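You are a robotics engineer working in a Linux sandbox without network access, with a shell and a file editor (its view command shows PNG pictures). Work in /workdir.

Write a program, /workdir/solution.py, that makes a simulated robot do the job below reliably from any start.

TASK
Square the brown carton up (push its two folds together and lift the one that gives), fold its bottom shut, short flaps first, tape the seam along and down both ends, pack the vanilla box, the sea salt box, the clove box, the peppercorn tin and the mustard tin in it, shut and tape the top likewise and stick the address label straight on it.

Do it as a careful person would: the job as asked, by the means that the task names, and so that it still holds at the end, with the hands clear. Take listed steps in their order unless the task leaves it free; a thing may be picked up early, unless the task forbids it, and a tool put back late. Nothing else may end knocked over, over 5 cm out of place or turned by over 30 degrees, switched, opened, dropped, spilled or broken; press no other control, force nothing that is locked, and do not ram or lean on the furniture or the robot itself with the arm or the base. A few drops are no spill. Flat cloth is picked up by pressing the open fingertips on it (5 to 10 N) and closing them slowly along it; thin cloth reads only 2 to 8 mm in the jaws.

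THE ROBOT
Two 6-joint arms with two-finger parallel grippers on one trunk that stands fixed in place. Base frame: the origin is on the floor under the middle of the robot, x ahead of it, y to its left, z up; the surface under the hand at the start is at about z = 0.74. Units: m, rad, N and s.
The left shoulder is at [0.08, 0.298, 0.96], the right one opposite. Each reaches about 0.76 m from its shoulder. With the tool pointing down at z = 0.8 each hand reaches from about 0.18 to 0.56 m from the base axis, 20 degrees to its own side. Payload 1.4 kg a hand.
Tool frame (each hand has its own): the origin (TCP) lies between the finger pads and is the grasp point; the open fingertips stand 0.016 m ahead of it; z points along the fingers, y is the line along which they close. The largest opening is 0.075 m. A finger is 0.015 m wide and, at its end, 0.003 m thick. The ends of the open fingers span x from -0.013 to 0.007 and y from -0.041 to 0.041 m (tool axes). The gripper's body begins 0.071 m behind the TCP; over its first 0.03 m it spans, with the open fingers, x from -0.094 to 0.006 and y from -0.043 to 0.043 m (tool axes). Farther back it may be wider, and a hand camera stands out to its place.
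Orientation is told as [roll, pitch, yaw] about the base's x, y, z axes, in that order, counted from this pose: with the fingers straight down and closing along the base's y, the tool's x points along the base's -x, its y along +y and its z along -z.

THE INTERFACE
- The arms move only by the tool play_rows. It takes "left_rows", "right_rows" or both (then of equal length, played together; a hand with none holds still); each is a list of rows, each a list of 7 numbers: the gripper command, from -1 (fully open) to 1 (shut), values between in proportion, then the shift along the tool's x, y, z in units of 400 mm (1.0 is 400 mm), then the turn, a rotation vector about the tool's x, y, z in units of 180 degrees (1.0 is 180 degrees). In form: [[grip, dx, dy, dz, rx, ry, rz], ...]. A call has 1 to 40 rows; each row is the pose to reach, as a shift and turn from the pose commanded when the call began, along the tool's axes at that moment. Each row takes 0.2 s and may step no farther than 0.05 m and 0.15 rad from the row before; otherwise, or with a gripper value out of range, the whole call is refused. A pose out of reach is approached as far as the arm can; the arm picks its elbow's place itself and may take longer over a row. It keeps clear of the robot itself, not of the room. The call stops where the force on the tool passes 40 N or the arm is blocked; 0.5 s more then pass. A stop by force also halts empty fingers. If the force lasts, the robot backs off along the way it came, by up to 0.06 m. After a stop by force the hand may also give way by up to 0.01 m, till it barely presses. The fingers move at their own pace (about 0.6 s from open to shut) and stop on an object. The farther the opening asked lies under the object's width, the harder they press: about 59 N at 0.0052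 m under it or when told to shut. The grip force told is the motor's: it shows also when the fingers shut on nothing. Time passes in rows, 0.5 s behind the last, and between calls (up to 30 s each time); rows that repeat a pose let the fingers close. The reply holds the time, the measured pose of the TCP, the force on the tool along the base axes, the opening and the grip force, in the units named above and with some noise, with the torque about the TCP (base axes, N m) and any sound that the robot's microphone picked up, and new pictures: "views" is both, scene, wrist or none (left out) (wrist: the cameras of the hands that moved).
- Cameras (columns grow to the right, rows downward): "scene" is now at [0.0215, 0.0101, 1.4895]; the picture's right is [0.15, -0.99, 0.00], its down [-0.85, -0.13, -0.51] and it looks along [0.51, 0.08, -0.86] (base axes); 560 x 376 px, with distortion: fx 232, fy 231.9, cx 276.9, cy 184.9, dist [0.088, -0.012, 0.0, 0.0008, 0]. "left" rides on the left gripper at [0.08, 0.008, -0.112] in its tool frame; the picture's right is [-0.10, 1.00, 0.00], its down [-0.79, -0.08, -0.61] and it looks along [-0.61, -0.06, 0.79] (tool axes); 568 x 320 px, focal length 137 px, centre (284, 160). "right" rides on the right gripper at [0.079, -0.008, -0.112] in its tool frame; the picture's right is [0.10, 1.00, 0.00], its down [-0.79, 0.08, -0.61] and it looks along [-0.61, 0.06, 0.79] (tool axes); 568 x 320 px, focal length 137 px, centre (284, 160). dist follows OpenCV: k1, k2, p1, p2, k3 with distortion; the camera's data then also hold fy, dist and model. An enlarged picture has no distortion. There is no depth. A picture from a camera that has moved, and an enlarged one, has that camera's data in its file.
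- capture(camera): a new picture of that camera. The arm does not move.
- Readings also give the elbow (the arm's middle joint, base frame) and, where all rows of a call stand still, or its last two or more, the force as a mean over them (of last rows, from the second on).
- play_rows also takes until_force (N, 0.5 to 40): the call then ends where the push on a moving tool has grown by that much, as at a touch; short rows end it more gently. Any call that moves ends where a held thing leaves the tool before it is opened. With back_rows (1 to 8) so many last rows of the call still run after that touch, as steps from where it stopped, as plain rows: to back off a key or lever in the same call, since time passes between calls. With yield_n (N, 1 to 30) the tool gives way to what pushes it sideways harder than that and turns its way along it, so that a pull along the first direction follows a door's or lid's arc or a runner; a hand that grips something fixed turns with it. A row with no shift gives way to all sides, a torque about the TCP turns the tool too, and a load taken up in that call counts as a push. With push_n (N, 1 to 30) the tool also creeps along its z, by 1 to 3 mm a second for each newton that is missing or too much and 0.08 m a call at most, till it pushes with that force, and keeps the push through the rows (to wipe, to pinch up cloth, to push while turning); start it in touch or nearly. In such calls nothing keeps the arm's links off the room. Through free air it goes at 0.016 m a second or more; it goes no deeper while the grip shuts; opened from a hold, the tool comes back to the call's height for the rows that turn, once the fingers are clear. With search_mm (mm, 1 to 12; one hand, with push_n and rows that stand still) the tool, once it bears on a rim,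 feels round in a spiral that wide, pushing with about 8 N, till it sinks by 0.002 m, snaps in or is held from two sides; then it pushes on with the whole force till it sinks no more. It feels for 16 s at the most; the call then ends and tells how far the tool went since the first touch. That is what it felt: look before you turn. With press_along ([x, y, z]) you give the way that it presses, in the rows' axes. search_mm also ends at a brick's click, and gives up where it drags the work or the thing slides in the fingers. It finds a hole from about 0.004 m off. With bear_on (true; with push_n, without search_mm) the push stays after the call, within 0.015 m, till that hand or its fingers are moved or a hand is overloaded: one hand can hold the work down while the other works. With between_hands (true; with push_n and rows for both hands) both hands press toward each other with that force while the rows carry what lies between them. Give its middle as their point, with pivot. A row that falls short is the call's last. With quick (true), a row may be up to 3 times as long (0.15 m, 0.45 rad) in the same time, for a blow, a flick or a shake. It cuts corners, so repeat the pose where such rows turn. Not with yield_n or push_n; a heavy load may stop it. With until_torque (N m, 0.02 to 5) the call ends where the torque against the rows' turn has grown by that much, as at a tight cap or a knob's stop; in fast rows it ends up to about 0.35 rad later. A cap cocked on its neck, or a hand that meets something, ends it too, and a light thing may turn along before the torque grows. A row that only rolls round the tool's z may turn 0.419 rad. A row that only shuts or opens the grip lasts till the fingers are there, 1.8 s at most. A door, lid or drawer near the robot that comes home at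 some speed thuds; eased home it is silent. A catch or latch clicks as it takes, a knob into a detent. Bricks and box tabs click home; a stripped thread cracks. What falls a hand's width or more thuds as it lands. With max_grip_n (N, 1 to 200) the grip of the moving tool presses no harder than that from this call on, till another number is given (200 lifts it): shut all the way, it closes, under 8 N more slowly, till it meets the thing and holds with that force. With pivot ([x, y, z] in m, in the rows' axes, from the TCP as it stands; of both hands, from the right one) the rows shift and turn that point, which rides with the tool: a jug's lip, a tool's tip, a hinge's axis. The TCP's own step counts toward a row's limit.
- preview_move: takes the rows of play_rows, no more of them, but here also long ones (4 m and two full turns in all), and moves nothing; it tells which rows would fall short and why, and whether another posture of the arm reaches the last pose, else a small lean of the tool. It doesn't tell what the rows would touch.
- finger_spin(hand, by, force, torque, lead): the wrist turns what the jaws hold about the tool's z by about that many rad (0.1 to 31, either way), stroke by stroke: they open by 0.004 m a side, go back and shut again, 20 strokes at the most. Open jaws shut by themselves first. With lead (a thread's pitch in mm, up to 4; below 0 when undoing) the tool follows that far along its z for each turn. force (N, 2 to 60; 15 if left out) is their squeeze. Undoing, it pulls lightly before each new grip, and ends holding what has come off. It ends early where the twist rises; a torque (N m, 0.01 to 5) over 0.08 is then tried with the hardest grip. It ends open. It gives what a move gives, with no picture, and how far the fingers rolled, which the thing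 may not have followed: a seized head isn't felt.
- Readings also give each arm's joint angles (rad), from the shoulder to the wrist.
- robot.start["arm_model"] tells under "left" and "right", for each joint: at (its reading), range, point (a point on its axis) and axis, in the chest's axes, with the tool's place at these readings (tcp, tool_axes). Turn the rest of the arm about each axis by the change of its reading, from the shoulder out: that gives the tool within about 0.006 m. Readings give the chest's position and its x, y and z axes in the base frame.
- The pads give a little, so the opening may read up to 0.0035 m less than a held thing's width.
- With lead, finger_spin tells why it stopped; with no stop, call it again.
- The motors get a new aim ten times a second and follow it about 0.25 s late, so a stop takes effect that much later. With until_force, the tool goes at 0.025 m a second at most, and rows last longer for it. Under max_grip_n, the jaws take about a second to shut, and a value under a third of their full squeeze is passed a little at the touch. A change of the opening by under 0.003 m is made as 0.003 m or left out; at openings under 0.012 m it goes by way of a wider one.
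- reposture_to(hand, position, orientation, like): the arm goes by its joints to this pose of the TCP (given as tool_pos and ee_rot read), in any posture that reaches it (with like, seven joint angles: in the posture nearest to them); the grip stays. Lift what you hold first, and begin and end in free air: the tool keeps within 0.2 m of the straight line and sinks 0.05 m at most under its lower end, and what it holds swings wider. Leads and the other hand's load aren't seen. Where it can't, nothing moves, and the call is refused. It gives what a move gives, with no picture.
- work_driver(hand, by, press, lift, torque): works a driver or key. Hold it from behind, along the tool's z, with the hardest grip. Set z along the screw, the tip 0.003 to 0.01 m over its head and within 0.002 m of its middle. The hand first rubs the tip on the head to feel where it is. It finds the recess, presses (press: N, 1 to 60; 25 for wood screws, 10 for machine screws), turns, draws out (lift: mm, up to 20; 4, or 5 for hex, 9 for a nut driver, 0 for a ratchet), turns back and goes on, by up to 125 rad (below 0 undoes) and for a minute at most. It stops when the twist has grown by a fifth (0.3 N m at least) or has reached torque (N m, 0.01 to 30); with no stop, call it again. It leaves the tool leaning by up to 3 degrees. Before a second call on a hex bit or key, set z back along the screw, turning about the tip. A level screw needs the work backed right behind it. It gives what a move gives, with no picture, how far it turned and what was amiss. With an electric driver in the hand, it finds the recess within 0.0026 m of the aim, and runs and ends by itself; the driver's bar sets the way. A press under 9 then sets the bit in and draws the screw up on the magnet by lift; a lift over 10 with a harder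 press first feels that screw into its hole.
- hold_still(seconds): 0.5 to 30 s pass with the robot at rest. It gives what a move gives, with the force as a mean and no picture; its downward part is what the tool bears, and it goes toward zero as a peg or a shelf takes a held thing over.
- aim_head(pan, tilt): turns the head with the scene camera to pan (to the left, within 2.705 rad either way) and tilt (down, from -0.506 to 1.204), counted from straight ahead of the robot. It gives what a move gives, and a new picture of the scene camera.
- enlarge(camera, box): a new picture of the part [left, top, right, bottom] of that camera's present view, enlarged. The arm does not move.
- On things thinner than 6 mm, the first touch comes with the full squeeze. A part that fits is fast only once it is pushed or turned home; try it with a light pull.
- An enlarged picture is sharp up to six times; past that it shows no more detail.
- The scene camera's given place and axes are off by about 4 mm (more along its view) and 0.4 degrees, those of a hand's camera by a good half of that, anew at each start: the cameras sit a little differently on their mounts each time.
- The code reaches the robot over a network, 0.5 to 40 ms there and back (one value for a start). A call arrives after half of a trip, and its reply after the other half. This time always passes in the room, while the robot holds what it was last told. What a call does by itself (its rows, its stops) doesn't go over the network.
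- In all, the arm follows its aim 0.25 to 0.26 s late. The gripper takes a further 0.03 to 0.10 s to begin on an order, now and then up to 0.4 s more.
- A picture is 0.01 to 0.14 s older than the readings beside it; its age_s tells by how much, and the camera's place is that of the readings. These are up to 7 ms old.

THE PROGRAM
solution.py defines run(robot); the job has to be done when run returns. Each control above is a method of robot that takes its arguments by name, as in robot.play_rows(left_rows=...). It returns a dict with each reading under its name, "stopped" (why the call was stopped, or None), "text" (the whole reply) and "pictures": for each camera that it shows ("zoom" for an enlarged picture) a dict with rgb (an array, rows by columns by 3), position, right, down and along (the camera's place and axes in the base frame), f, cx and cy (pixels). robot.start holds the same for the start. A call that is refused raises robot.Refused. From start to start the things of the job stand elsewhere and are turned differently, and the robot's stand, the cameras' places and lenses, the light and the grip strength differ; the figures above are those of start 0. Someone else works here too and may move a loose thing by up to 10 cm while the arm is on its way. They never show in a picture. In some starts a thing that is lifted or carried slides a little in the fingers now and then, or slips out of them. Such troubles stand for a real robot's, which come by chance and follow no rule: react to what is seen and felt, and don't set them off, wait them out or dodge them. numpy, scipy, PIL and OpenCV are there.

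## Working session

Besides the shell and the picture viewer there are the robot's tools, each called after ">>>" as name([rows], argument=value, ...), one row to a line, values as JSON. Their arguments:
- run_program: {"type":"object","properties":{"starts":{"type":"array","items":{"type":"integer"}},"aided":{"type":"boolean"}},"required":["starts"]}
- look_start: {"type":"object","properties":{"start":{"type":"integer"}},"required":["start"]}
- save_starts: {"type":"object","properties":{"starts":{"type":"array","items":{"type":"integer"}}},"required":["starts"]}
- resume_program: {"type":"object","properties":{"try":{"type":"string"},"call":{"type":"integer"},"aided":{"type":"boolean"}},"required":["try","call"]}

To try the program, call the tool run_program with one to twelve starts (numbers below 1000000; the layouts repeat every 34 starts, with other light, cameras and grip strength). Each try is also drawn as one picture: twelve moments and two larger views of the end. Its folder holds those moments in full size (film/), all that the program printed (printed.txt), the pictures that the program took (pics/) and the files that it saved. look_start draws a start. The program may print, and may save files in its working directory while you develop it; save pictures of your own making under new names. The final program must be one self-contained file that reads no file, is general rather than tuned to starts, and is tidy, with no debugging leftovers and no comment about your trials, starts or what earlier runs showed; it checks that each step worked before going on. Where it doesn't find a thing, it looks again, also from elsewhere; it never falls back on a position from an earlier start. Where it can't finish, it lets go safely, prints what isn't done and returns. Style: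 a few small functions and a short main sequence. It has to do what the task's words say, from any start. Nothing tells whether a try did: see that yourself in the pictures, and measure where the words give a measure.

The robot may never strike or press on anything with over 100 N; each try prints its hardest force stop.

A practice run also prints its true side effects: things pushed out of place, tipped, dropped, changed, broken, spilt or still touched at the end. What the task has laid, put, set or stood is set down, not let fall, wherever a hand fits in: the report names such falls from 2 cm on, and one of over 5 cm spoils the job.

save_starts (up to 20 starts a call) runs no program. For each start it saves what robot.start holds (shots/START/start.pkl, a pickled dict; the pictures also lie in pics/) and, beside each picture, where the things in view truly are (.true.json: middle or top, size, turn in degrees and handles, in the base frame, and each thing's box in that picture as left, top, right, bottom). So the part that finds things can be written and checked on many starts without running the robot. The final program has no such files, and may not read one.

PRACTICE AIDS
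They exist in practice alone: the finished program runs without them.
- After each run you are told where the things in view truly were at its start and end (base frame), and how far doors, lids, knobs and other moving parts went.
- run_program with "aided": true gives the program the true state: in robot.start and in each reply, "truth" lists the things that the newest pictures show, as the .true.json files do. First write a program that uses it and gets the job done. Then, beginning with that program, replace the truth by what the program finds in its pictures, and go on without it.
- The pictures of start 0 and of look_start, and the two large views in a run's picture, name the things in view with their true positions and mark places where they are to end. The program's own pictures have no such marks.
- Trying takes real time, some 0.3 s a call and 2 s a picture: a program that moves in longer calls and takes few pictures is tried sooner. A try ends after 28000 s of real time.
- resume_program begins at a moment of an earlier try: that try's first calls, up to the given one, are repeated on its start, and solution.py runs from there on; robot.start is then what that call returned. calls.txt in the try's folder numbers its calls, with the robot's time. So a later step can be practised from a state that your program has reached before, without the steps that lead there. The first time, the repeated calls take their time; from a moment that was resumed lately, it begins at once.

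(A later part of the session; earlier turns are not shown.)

```bash
cd /workdir && cat src/j_tape.py src/k_label.py src/d_things.py
```

```text
# ---------------------------------------------------------------- the tape

GUN_MASS, GUN_CENTRE, ROLLER = 0.5, vec(0.02, -0.005, 0.029), vec(0.1415, -0.0505, 0.029)
GUN_SPHERES = np.array([[*vec(0.035, 0.009, 0.029) + rz(a) @ (0.03 * X), 0.028] for a in range(0, 360, 60)] + [[0.1, -0.035, 0.029, 0.028]]
                       + [[0.1415, -0.0505, z, 0.013] for z in (0.013, 0.045)] + [[u, -0.0173, 0.029, 0.016] for u in (-0.14, -0.11, -0.03)])
TAPING = vec(-0.052, -0.0173, 0.025), attitude(0, 8, 180)
HUB = drum(upright(0.035, 0.009, (0.07, 0.07, 0.0004), 0.0548))


def carrying(lean):
    return vec(-0.07, -0.0173, 0.025), attitude(0, lean)


def hold_gun(hand, hold, point=np.zeros(3), lifted=False):
    """Let a point of the gun be the hand's tip; hold is the tool's place and axes in the gun's frame."""
    place, axes = hold
    hand.tip, hand.centre, hand.mass = (point - place) @ axes, (GUN_CENTRE - place) @ axes, GUN_MASS * lifted
    hand.load = np.column_stack([(GUN_SPHERES[:, :3] - place) @ axes, GUN_SPHERES[:, 3]])[:len(GUN_SPHERES) * lifted]


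def rate_gun(bench, hold, places, lift):
    hold_gun(bench.right, hold)
    origins = (places * vec(1, 1, 0) + TABLE * Z)[:, None] + np.outer((0, lift), Z)
    return rate(bench.right, origins, (rz(places[:, 2]) @ hold[1])[:, None], 0.06, bench.boxes(bench.gun, bench.carton, *bench.items))


def choose_gun_rest(bench):
    """Choose where the gun is laid between the grip that fetches it and the one that tapes with it."""
    places = grid(np.arange(0.3, 0.53, 0.02), np.arange(-0.58, -0.27, 0.02), range(40, 101, 10))
    centres = (places * vec(1, 1, 0) + TABLE * Z)[:, None] + GUN_SPHERES[:, :3] @ np.swapaxes(rz(places[:, 2]), 1, 2)
    room = np.min([distance(centres, box) - GUN_SPHERES[:, 3] for box in bench.label.boxes() + [site_zone(bench)]], (0, 2))
    score = rate_gun(bench, TAPING, places, 0.12) + np.minimum(rate_gun(bench, carrying(26), places, 0.07), 2)
    score += 150 * np.minimum(room - 0.025, 0) + 150 * np.minimum(bench.inside(centres[:, :7]).min(1) - 0.025, 0)
    bench.gun_rest = places[(score - 3 * np.linalg.norm((places - bench.gun.place)[:, :2], axis=1)).argmax()]


def roller(carton, hold, y, z, tilt, along=0.0, up=0.0):
    """A waypoint for the gun's roller, from the middle of the seam, with the gun tilted back and pushing along the seam and up."""
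    F = carton.frame()[1]
    return way(carton.at(0, y, 0.054 + z), F @ rx(-tilt) @ ry(90) @ rx(180) @ hold[1], push=F @ vec(0, along, up))


def rolling(bench):
    return lambda *station: roller(bench.carton, bench.held[bench.right], *station)


def choose_slant(bench):
    """Choose where the carton stands for the long flaps and the tape, so that the gun gets down both of its ends."""
    places = bench.site * vec(1, 1, 0) + grid(np.arange(-0.01, 0.08, 0.015), np.arange(-0.045, 0.03, 0.015), range(59, 75, 3))
    stations = (-0.135, -0.05, 3), (-0.135, 0.06, 8), (-0.02, 0.012, 0), (0.102, 0.012, 25), (0.13, 0, 55), (0.1205, -0.052, 55), (0.15, -0.04, 30)
    hold_gun(bench.right, TAPING, ROLLER, True)
    score = np.zeros(len(places))
    for low in (0.0, 90.0):
        paths = [[roller(bench.carton.but(place=place, standing=True, low=np.full(4, low)), TAPING, *station) for station in stations] for place in places]
        score += rate(bench.right, *(np.array([[point[k] for point in path] for path in paths]) for k in 'pR'), 0.022, bench.boxes(bench.gun, bench.carton, *bench.items))
    hold_gun(bench.right, TAPING)
    score += 100 * np.minimum(bench.inside(places) - 0.125, 0) - (((places - vec(0.465, 0, 65)) / vec(0.07, 0.07, 12)) ** 2).sum(1)
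    bench.slant = places[score.argmax()]


def see_hold(bench, *spread):
    """Correct the hold on the gun by how its hub shows to the hand's camera, and tell whether it will do for taping.
    spread is how far the gun may have slid along its axes and pivoted between the fingers."""
    hand, (place, axes) = bench.right, bench.held[bench.right]
    view, (p, R) = bench.glance(hand), forward(hand.base, hand.q)[:2]
    model = lambda n: [(view, [p + (HUB - place - n[:3]) @ ry(n[3]) @ axes @ R.T])]
    numbers, met = match(model, [view.colour(2, 14, 0.3).astype(np.float32)], np.zeros(4), vec(*spread), (0.025, *CLOSING_IN, 0.002))
    if met[0] > 0.6:
        place, axes = bench.held[hand] = place + numbers[:3], ry(numbers[3]) @ axes
    return met[0] > 0.6 and np.linalg.norm(place - TAPING[0]) < 0.02 and np.linalg.norm(rotvec(axes @ TAPING[1].T)) < 7 * DEG


def take_gun(bench, hold, lift):
    """Grip the gun by its handle and lift it."""
    hand, gun = bench.right, bench.gun
    hold_gun(hand, hold)
    bench.approach({hand: way(gun.at(0, 0, 0.07), gun.frame()[1] @ hold[1], opening=0.06)})
    if not bench.sight(hand, gun):
        raise Failed('the tape gun is not where it was')
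    bench.move({hand: [way(gun.at(0, 0, 0.04), gun.frame()[1] @ hold[1]), way(gun.at(0, 0, 0))]}, 0.08)
    if hand.lag() < 0.014:
        bench.move({hand: way(opening=SHUT, rows=5)}, max_grip_n=200)
    if abs(hand.width - 0.021) > 0.005:
        bench.move({hand: [way(opening=0.06, rows=3), way(gun.at(0, 0, 0.07))]}, 0.1)
        raise Failed('the hand did not get the tape gun')
    hold_gun(hand, hold, lifted=True)
    bench.held[hand], bench.gun_home = hold, gun.place if bench.gun_home is None else bench.gun_home
    if hold is TAPING:
        see_hold(bench, 0.005, 0.003, 0.005, 0.01)
    bench.move({hand: way(gun.at(0, 0, lift))}, 0.08)


def lay_gun(bench, place, lift):
    """Lay the gun down at a place."""
    hand, gun, hold = bench.right, bench.gun, bench.held[bench.right]
    origin, R = gun.frame(place)
    hold_gun(hand, hold, lifted=True)
    bench.travel(hand, way(origin + lift * Z, R @ hold[1]), bench.boxes(gun), 0.12)
    bench.settle(hand)
    bench.move({hand: way(origin + 0.006 * Z)}, 0.08)
    hold_gun(hand, hold)
    gun.place = place
    del bench.held[hand]
    bench.move({hand: [way(origin, rows=3), way(opening=0.06, rows=4), way(origin + 0.08 * Z)]}, 0.1)


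def carry_gun(bench, gun, place):
    """Move the gun to another place on the table, and see that it lies there."""
    for _ in range(3):
        if (np.abs(wrap(gun.place - place)) < vec(0.015, 0.015, 8)).all():
            return
        hold = carrying(max(range(10, 51, 8), key=lambda lean: rate_gun(bench, carrying(lean), np.array([gun.place, place]), 0.07).min() - lean / 60))
        take_gun(bench, hold, 0.07)
        lay_gun(bench, place, 0.07)
        if not bench.sight(bench.right, gun):
            raise Failed('the tape gun does not lie where it was put')


def hold_flaps(bench, x, y, axes, opening, force):
    """Press on the long flaps with the left hand."""
    hand, carton = bench.left, bench.carton
    hand.tip = vec(0, 0, 0.016)
    above, down = suited(hand, [way(carton.at(x, y, z), axes) for z in (0.12 if x == 0 else 0.08, 0.056)], opening, fixtures(bench), (-10, 0, 10), (-5, 0, 5, 10)[:4 if x else 2])
    bench.approach({hand: dict(above, opening=opening)})
    bench.move({hand: [dict(down, push=-0.6 * force * Z * (x == 0)), way(push=-force * Z)]}, 0.05)
    if hand.pose()[0][2] > down['p'][2] + 0.012:
        raise Failed('the long flaps do not stay down')


def lift_off(bench, hand):
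    bench.move({hand: [way(hand.pose()[0], push=np.zeros(3)), way(hand.pose()[0] + 0.04 * Z)]}, 0.06)


def bracing(bench, along, force):
    """A waypoint for the left hand where it is, pushing along the seam and down."""
    return way(push=bench.carton.frame()[1] @ vec(0, along, -force))


def round_edge(bench):
    """Press the tape's end to the far end wall, and roll it up that wall and, without leaving the card, over its edge."""
    (left, right), carton, at = bench.hands, bench.carton, rolling(bench)
    along = lambda: (right.pose()[0] - carton.at(0, 0, 0)) @ carton.frame()[1] @ Y
    bench.move({right: [at(-0.137, -0.048, 3), at(-0.1205, -0.048, 3)]}, 0.04)
    bench.move({right: [at(-0.1205, -0.048, 3, 8.5), way(rows=3), at(-0.1205, -0.03, 3, 8.5), at(-0.1205, -0.012, 3, 4)], left: bracing(bench, -4, 16)}, 0.04)
    carton.place = carton.place + rz(carton.place[2]) @ Y * max(along() + 0.114, 0)
    wall = along()
    for z in np.arange(-0.002, 0.045, 0.006):
        bench.move({right: at(-0.1205, z, 3, 4)}, 0.04)
        if along() > wall + 0.003:
            y = max(along(), -0.09)
            return bench.move({right: [at(y, z + 0.003, 0, 1), at(y, 0.012, 0, 0, -4), way(rows=2)], left: bracing(bench, 0, 12)}, 0.04)
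    raise Failed('the roller did not get over the edge')


def start_strip(bench, gun):
    """Lay the tape up the far end wall and along half of the seam; the top also tells how far the gun has slid in the fingers."""
    right, at = bench.right, rolling(bench)
    if right not in bench.held:
        carry_gun(bench, gun, bench.gun_rest)
        take_gun(bench, TAPING, 0.12)
    hold_gun(right, bench.held[right], ROLLER, True)
    bench.travel(right, at(-0.135, 0.06, 8), bench.boxes(gun), 0.12)
    bench.move({right: [at(-0.14, 0.04, 3), way(rows=2)]}, 0.06)
    if not see_hold(bench, 0.01, 0.0005, 0.0005, 10):
        bench.move({right: at(-0.135, 0.07, 8)}, 0.06)
        lay_gun(bench, bench.gun_rest, 0.12)
        raise Failed('the tape gun has slipped in the fingers')
    hold_gun(right, bench.held[right], ROLLER, True)
    bench.move({right: [at(-0.14, 0.03, 3), way(rows=2)]}, 0.06)
    bench.settle(right)
    round_edge(bench)
    right.tip = right.tip + ((right.pose()[0] - right.pose(right.goal)[0])[2] + 0.001) * X @ bench.held[right][1]
    bench.heard = ''
    bench.move({right: [way(push=-7 * Z), at(-0.02, 0.012, 0, 0, -7)]}, 0.04)
    if 'rip' not in bench.sounds():
        bench.move({right: at(-0.02, 0.06, 0)}, 0.05)
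        raise Failed('the tape did not stick')


def finish_strip(bench):
    """Roll the tape along the rest of the seam and down the near end wall, and cut it by tilting the gun."""
    (left, right), at = bench.hands, rolling(bench)
    bench.move({right: [at(0.05, 0.012, 5, 0, -7), at(0.102, 0.012, 25, 0, -7), at(0.105, 0.012, 25), at(0.128, 0.012, 45), at(0.131, -0.02, 55)]}, 0.04)
    if right.lag() > 0.008:
        bench.move({right: at(0.131, -0.02, 55)})
        bench.settle(right)
    bench.move({right: [at(0.1205, -0.02, 55), at(0.1205, -0.02, 55, -8)], left: [way(), bracing(bench, 4.5, 18)]}, 0.03)
    bench.heard = ''
    bench.move({right: at(0.1205, -0.052, 55, -8)}, 0.04)
    for tilt in (45, 38, 30, 22, 14):
        if 'snap' not in bench.sounds():
            bench.move({right: at(0.1205, -0.052, tilt, -8)}, 0.03)
    bench.move({right: [way(push=np.zeros(3)), at(0.15, -0.04, 30)], left: bracing(bench, 0, 10)}, 0.04)
    bench.move({right: [at(0.15, 0.05, 20), at(-0.1, 0.08, 10)]}, 0.1)
    if 'snap' not in bench.sounds():
        raise Failed('the tape was not cut')


def taped(bench):
    """Whether the tape's deeper colour shows all along the seam and well down the near end."""
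    carton = bench.carton
    view, top = bench.close_up(carton), HEIGHT / 2 + BOARD
    line = [(y, top) for y in np.linspace(-0.09, 0.095, 12)] + [(LENGTH / 2 + BOARD, top - down) for down in (0.018, 0.026, 0.034)]
    depth = cv2.cvtColor(cv2.GaussianBlur(view.rgb, (0, 0), 1.5), cv2.COLOR_RGB2HSV)[..., 1]
    across = view.sample(depth, view.project(np.array([[carton.at(x, y, z) for x in (-0.055, 0.055, -0.008, 0.008)] for y, z in line])))
    return (across[:, 2:].max(1) - across[:, :2].min(1) > 0.13).all()


def tape_seam(bench):
    """Tape the seam between the long flaps, and down both ends."""
    left = bench.left
    insist(bench, carry_gun, bench.gun, bench.gun_rest)
    see_long_flaps(bench)
    carton = steer(bench, bench.slant)
    hold_flaps(bench, 0, 0.06, carton.frame()[1] @ attitude(-90, 37), 0.05, 12)
    carton.high[:] = 90
    insist(bench, start_strip, bench.gun, keep=True)
    bench.move({left: [way(push=np.zeros(3)), way(carton.at(0, 0.08, 0.084))]}, 0.05)
    hold_flaps(bench, 0.053, 0.03, attitude(-92, 68), 0.02, 14)
    finish_strip(bench)
    lay_gun(bench, bench.gun_rest, 0.12)
    lift_off(bench, left)
    bench.see_carton(flaps=0.01)
    if not taped(bench):
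        raise Failed('the tape does not cover the seam')


# ---------------------------------------------------------------- the label

PINCH, PINCHED = vec(-0.003, 0, 0.016), np.column_stack([Z, -X, -Y])
LABEL_END, PEEL = vec(-0.047, 0, 0.075), np.array([(-0.038, 0, 0.005), (0, 0, -0.001), (-0.03, 0, 0.01), (-0.06, 0, 0.11)])


def find_label(view, end, axes, spread):
    """Fit the label to a view, near a guess of its pinched end and its axes; spread is how far
    it may be shifted along these and turned about two of them. Gives end and axes, or None."""
    pose = lambda n: (end + axes @ n[:3], axes @ rz(n[3]) @ ry(n[4]))
    sheet = lambda end, axes: [prism(block(end + axes @ (0.047 * X), axes, (0.114, 0.076, 0.0004)))]
    image = view.closed(white(view), end, 0.008)
    numbers, met = match(lambda n: [(view, sheet(*pose(n)))], [image], np.zeros(5), np.array(spread), (0.02, *CLOSING_IN))
    return pose(numbers) if met[0] > 0.45 and view.contrast(image, sheet(*pose(numbers))) > 0.3 else None


def label_in_scene(bench, end, axes, spread):
    return find_label(bench.zoom(end + grid((-0.06, 0.15), (-0.08, 0.08), [0]) @ axes.T), end, axes, spread)


def peeling(bench, carton):
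    """The best tool axes, in the label's frame, for pinching and peeling it beside a carton, with their score."""
    bench.right.tip, g, F = PINCH, grid((-8, 0, 8), (45, 52, 60)), bench.label.frame()[1]
    axes, places = attitude(g[:, 0], g[:, 1], -90), np.broadcast_to(bench.label.at(*LABEL_END) + PEEL @ F.T, (len(g), 4, 3))
    score = rate(bench.right, places, F @ axes[:, None].repeat(4, 1), 0.04, bench.boxes(bench.carton) + carton.boxes(), 0.03)
    score += (g[:, 1] - 60) / 40 - np.abs(g[:, 0]) / 16
    return score.max(), axes[score.argmax()]


def take_label(bench, label, deeper):
    """Pinch the end of the label that stands out of the feeder, and peel it off."""
    hand, axes, end, F = bench.right, peeling(bench, bench.carton)[1], label.at(*LABEL_END), label.frame()[1]
    bench.approach({hand: way(end + F @ PEEL[0], F @ axes, opening=0.04)})
    seen = find_label(bench.alone(bench.glance(hand, end + grid((-0.04, 0.13), (-0.07, 0.07), [0]) @ F.T), label), end, F, (0.01, 0.01, 0.008, 10, 0.01))
    if not seen:
        raise Failed('the label is not where it was')
    at, off, up = (way(seen[0] + seen[1] @ (step + deeper * X), seen[1] @ axes) for step in PEEL[1:])
    bench.move({hand: at}, 0.05)
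    bench.settle(hand)
    bench.move({hand: [way(opening=0.02, rows=3), way(opening=SHUT, rows=5)]})
    if hand.width > 0.003:
        bench.move({hand: [way(opening=0.03, rows=3), off]}, 0.05)
        raise Failed('the fingers met the feeder')
    bench.move({hand: [off, up]}, 0.05)


def on_flap(carton, y, z):
    """A point over the middle line of the label's place on the near top flap."""
    return carton.at(-0.027, y, 0.0535 + z)


def labelling(bench, carton, askew=0.0):
    """The best way for the right hand to roll the label down from its far end on: a score and waypoints."""
    angles, leans = vec(60, 40, 30, 20, 10, 0) * DEG, vec(65, 60, 55, 50)
    places = np.array([on_flap(carton, 0.094 * np.cos(a) - 0.057, 0.005 + 0.094 * np.sin(a)) for a in angles])
    axes = np.repeat(carton.frame()[1] @ attitude(-90, leans, -90)[:, None] @ ry(askew), len(places), 1)
    score = rate(bench.right, np.broadcast_to(places, axes.shape[:-1]), axes, 0.02, fixtures(bench)) - (65 - leans) / 20
    return score.max(), [way(p, R) for p, R in zip(places, axes[score.argmax()])]


def wiping(bench, carton):
    """The best way for the left hand down on the label's far end, clear of the right hand, and along the label: a score and waypoints."""
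    bench.left.tip, g = vec(0, 0, 0.016), grid(range(-180, -149, 5), range(50, 69, 6))
    places = np.array([on_flap(carton, y, z) for y, z in ((-0.045, 0.04), (-0.045, 0.003), (0.05, 0.003))])
    axes = np.repeat(carton.frame()[1] @ attitude(g[:, 0], g[:, 1])[:, None], len(places), 1)
    score = rate(bench.left, np.broadcast_to(places, axes.shape[:-1]), axes, SHUT, fixtures(bench)) - (((g - (-180, 56)) / 20) ** 2).sum(1)
    return score.max(), [way(p, R) for p, R in zip(places, axes[score.argmax()])]


def choose_labelling_place(bench):
    """Choose where the carton stands to be labelled; it points away from the robot, which keeps the arms apart."""
    places = bench.carton.place * vec(1, 1, 0) + grid(vec(-0.04, -0.02, 0), vec(-0.06, -0.04, -0.02, 0, 0.02), [82])
    room = np.min([distance(places * vec(1, 1, 0) + 0.8 * Z, box) for box in fixtures(bench)[1:]], 0)
    cartons = [bench.carton.but(place=place) for place in places]
    score = np.array([min(peeling(bench, carton)[0], 1.5) + min(labelling(bench, carton)[0], 2.4) + min(wiping(bench, carton)[0], 2.2) for carton in cartons])
    score += 100 * np.minimum(room - 0.16, 0) + 100 * np.minimum(bench.inside(places) - 0.11, 0) - np.abs(places - bench.carton.place) @ vec(8, 8, 0)
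    return places[score.argmax()]


def fetch_label(bench, label, depths):
    """Take the label and see how it lies in the fingers; gives the waypoints that roll it down."""
    hand, carton = bench.right, bench.carton
    take_label(bench, label, next(depths))
    hand.load = np.array([[-0.003 + x, 0, z, 0.02] for x in (-0.025, 0.025) for z in (0.046, 0.096)])
    over_carton = way(on_flap(carton, 0.07, 0.085), carton.frame()[1] @ attitude(-90, 75, -90))
    for point in over_carton, way(vec(0.5, -0.25, 1.0), attitude(0, 80, -90)):
        bench.approach({hand: point})
        end, R = hand.pose()
        seen = label_in_scene(bench, end, R @ PINCHED, (0.005, 0.005, 0.002, 5, 8))
        if seen:
            bench.approach({hand: over_carton})
            hand.tip, across = PINCH + (seen[0] - end) @ R * vec(1, 0, 1), seen[1][:, 1] @ R
            return labelling(bench, carton, np.arctan2(-across[2], -across[0]) / DEG)[1]
    hand.load = np.zeros((0, 4))
    raise Failed('the hand did not get the label')


def stick_label(bench, arc):
    """Lay the label on the near top flap, along the seam, and wipe it on."""
    (left, right), carton = bench.hands, bench.carton
    F = carton.frame()[1]
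    bench.move({right: arc}, 0.04)
    right.load = np.zeros((0, 4))
    above, down, end = wiping(bench, carton)[1]
    bench.approach({left: dict(above, opening=SHUT)})
    bench.move({left: [down, way(push=-9 * Z, rows=3)]}, 0.05)
    free = arc[-1]['p'] + 0.01 * arc[-1]['R'][:, 1] * np.sign(arc[-1]['R'][2, 1])
    bench.move({right: [way(free, opening=0.02, rows=4), way(free + 0.04 * F @ Y), way(free + F @ vec(-0.09, 0.05, 0.04))]}, 0.05)
    bench.park(right)
    bench.move({left: end}, 0.04)
    lift_off(bench, left)
    bench.see_carton()
    axes = carton.frame()[1] @ rz(-90)
    seen = label_in_scene(bench, on_flap(carton, 0.047, 0), axes, (0.015, 0.01, 0.001, 8, 0.01))
    if not seen or seen[1][:, 0] @ axes[:, 0] < np.cos(8 * DEG):
        raise Failed('the label does not lie straight on the carton')


# ---------------------------------------------------------------- the things on the table

FACING = range(-60, 61, 6)


class Thing:
    """A rigid thing of boxes and drums that stands on the table at a place (x, y, yaw)."""

    def __init__(self, name, parts, colour, yaws, least, around=(), print_size=0.008):
        self.name, self.parts, self.colour, self.yaws, self.least = name, parts, colour, yaws, least
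        self.around, self.print_size, self.place = list(around), print_size, None

    def frame(self, place=None):
        x, y, yaw = self.place if place is None else place
        return vec(x, y, TABLE), rz(yaw)

    def at(self, *point):
        origin, R = self.frame()
        return origin + R @ vec(*point)

    def solids(self, place=None):
        """The parts by which it is known in a picture."""
        origin, R = self.frame(place)
        return [origin + form(box) @ R.T for form, box in self.parts]

    def outline(self):
        return self.solids() + [prism(box) for box in self.boxes()[len(self.parts):]]

    def boxes(self, place=None):
        """All of it, as an obstacle."""
        origin, R = self.frame(place)
        return [block(origin + R @ box[:3], R @ box[6:].reshape(3, 3), 2 * box[3:6]) for box in [b for _, b in self.parts] + self.around]

    def image(self, view, near):
        return view.closed(self.colour(view).astype(np.float32), vec(*near[:2], TABLE), self.print_size)

    def fit(self, view, image, guess):
        """The place near a guess where its outline lies on the edges of an image, and how much of it does."""
        place, met = match(lambda place: [(view, self.solids(place))], [image], guess, vec(0.01, 0.01, 10), CLOSING_IN)
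        return place, met[0]

    def find(self, view, low, high):
        """Its likeliest place between two corners of the table, and how sure that is, from 0 to 1."""
        image, best = self.image(view, (low + high) / 2), (None, 0.0)
        for rough, _ in search(view, image, self.solids, self.yaws, low, high, 3):
            guess, score = next(search(view, image, self.solids, self.yaws, rough[:2] - 0.05, rough[:2] + 0.05))
            place, met = self.fit(view, image, guess)
            best = max(best, (place, np.sqrt(max(score, 0) * met)), key=lambda found: found[1])
            if best[1] > 0.7:
                break
        return best


def upright(x, y, size, foot=0.0):
    return block(vec(x, y, foot + size[2] / 2), np.eye(3), size)


def pale(view):
    """Brightness, for pale things, on a scale that copes with shade."""
    return np.log(view.rgb[..., 1:].min(-1) + 0.08) / 1.2 + 2


def white(view):
    """What is whiter than the hand's breadth round it, unlike a patch of glare."""
    width = int(np.clip(0.1 * view.focal[0] / (view.place[2] - 0.8), 20, 200))
    image = cv2.morphologyEx(view.rgb.min(-1) ** 1.5, cv2.MORPH_TOPHAT, np.ones((width, width), np.uint8))
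    return image / max(np.percentile(image * view.free, 99.5), 0.2)


def item(name, form, size, colour, entry, slot):
    """A thing to pack, with where it enters the carton and where it is then set down."""
    thing = Thing(name, [(form, upright(0, 0, size))], colour, range(0, 180, 10) if form is prism else [0], 0.45)
    thing.size, thing.round, thing.entry, thing.slot = np.array(size), form is drum, entry, slot
    return thing


def items():
    return [item('vanilla box', prism, (0.115, 0.032, 0.026), pale, (0.032, 0.028), (0.044, 0.034)),
            item('sea salt box', prism, (0.066, 0.046, 0.04), lambda view: view.colour(213, 25, 0.35), (-0.018, 0.045), (-0.033, 0.06)),
            item('clove box', prism, (0.06, 0.042, 0.036), lambda view: view.colour(4, 14, 0.35), (0.028, -0.06), (0.036, -0.069)),
            item('peppercorn tin', drum, (0.053, 0.053, 0.04), lambda view: view.colour(115, 45, 0.2), (-0.024, -0.045), (-0.033, -0.073)),
            item('mustard tin', drum, (0.053, 0.053, 0.04), lambda view: view.colour(53, 11, 0.42), (-0.015, -0.013), (-0.015, -0.013))]


def tape_gun():
    roll, handle = upright(0.035, 0.009, (0.108, 0.108, 0.048), 0.005), upright(-0.0937, -0.0173, (0.12, 0.022, 0.032), 0.013)
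    return Thing('tape gun', [(drum, roll), (prism, handle)], lambda view: view.colour(15, 28, 0.25), range(-180, 180, 10), 0.3,
                 [upright(0.11, -0.035, (0.088, 0.056, 0.058))])


def label_on_feeder():
    label, feeder = upright(0, 0, (0.114, 0.076, 0.0004), 0.0748), upright(0.024, 0, (0.125, 0.12, 0.075))
    return Thing('address label', [(prism, label)], white, FACING, 0.5, [feeder])


def leaflet():
    return Thing('leaflet', [(prism, block(ry(30) @ vec(0, 0, 0.1515), ry(30), (0.004, 0.423, 0.303)))], pale, FACING, 0.25, print_size=0.03)


class Carton(Thing):
    """The carton: besides its place, its shear and the angles of the flaps at its two ends.

    Its length runs along the y of its frame. It lies on a long wall, with the low flaps toward the
    robot, or stands with the high flaps up. Walls and flaps are counted far, left, near, right."""

    def __init__(self):
        super().__init__('carton', [], lambda view: view.colour(34, 14, 0.22), range(-66, 114, 6), 0.35, print_size=0.004)
        self.shear, self.low, self.high, self.standing = 178.0, np.zeros(4), np.zeros(4), False

    def but(self, **changes):
        """The carton as it would be after some changes."""
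        other = copy.copy(self)
        vars(other).update(changes)
        return other

    def braced(self):
        """Whether flaps that are folded in keep it from shearing."""
        return max(self.low[1], self.high[1]) > 60

    def frame(self, place=None):
        """The middle of the squared carton, and its axes."""
        x, y, yaw = self.place if place is None else place
        above = BOARD + WIDTH / 2 if not self.standing else HEIGHT / 2 + (0.002 if self.low.min() > 60 else FLAP)
        return vec(x, y, TABLE + above), rz(yaw)

    def boxes(self, place=None):
        centre, F = self.frame(place)
        if not self.standing:
            return carton_panels(centre, F @ rz(90) @ rx(90), self.shear, self.low, self.high)
        return carton_panels(centre - F @ Y * WIDTH / 2 * np.cos(self.shear * DEG), F @ rz(90), self.shear, self.low, self.high)

    def solids(self, place=None):
        return [prism(box) for box in self.boxes(place)]

    def outline(self):
        return self.solids()

    def flap(self, wall, angle, off, reach=0.06):
        """A point off the outer face of a high flap that is bent in by an angle, and the way into that face."""
        out, (s, c) = rz(90 * wall) @ X, (np.sin(angle * DEG), np.cos(angle * DEG))
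        hinge = out * (LENGTH if wall % 2 else WIDTH) / 2 + Z * (HEIGHT / 2 - BOARD * (wall % 2))
        return self.at(*hinge + reach * (c * Z - s * out) + off * (c * out + s * Z)), self.frame()[1] @ -(c * out + s * Z)


def warmth(view):
    """Red less blue, in which brown card stands out from a grey table in any light."""
    return view.rgb[..., 0] - view.rgb[..., 2]
```

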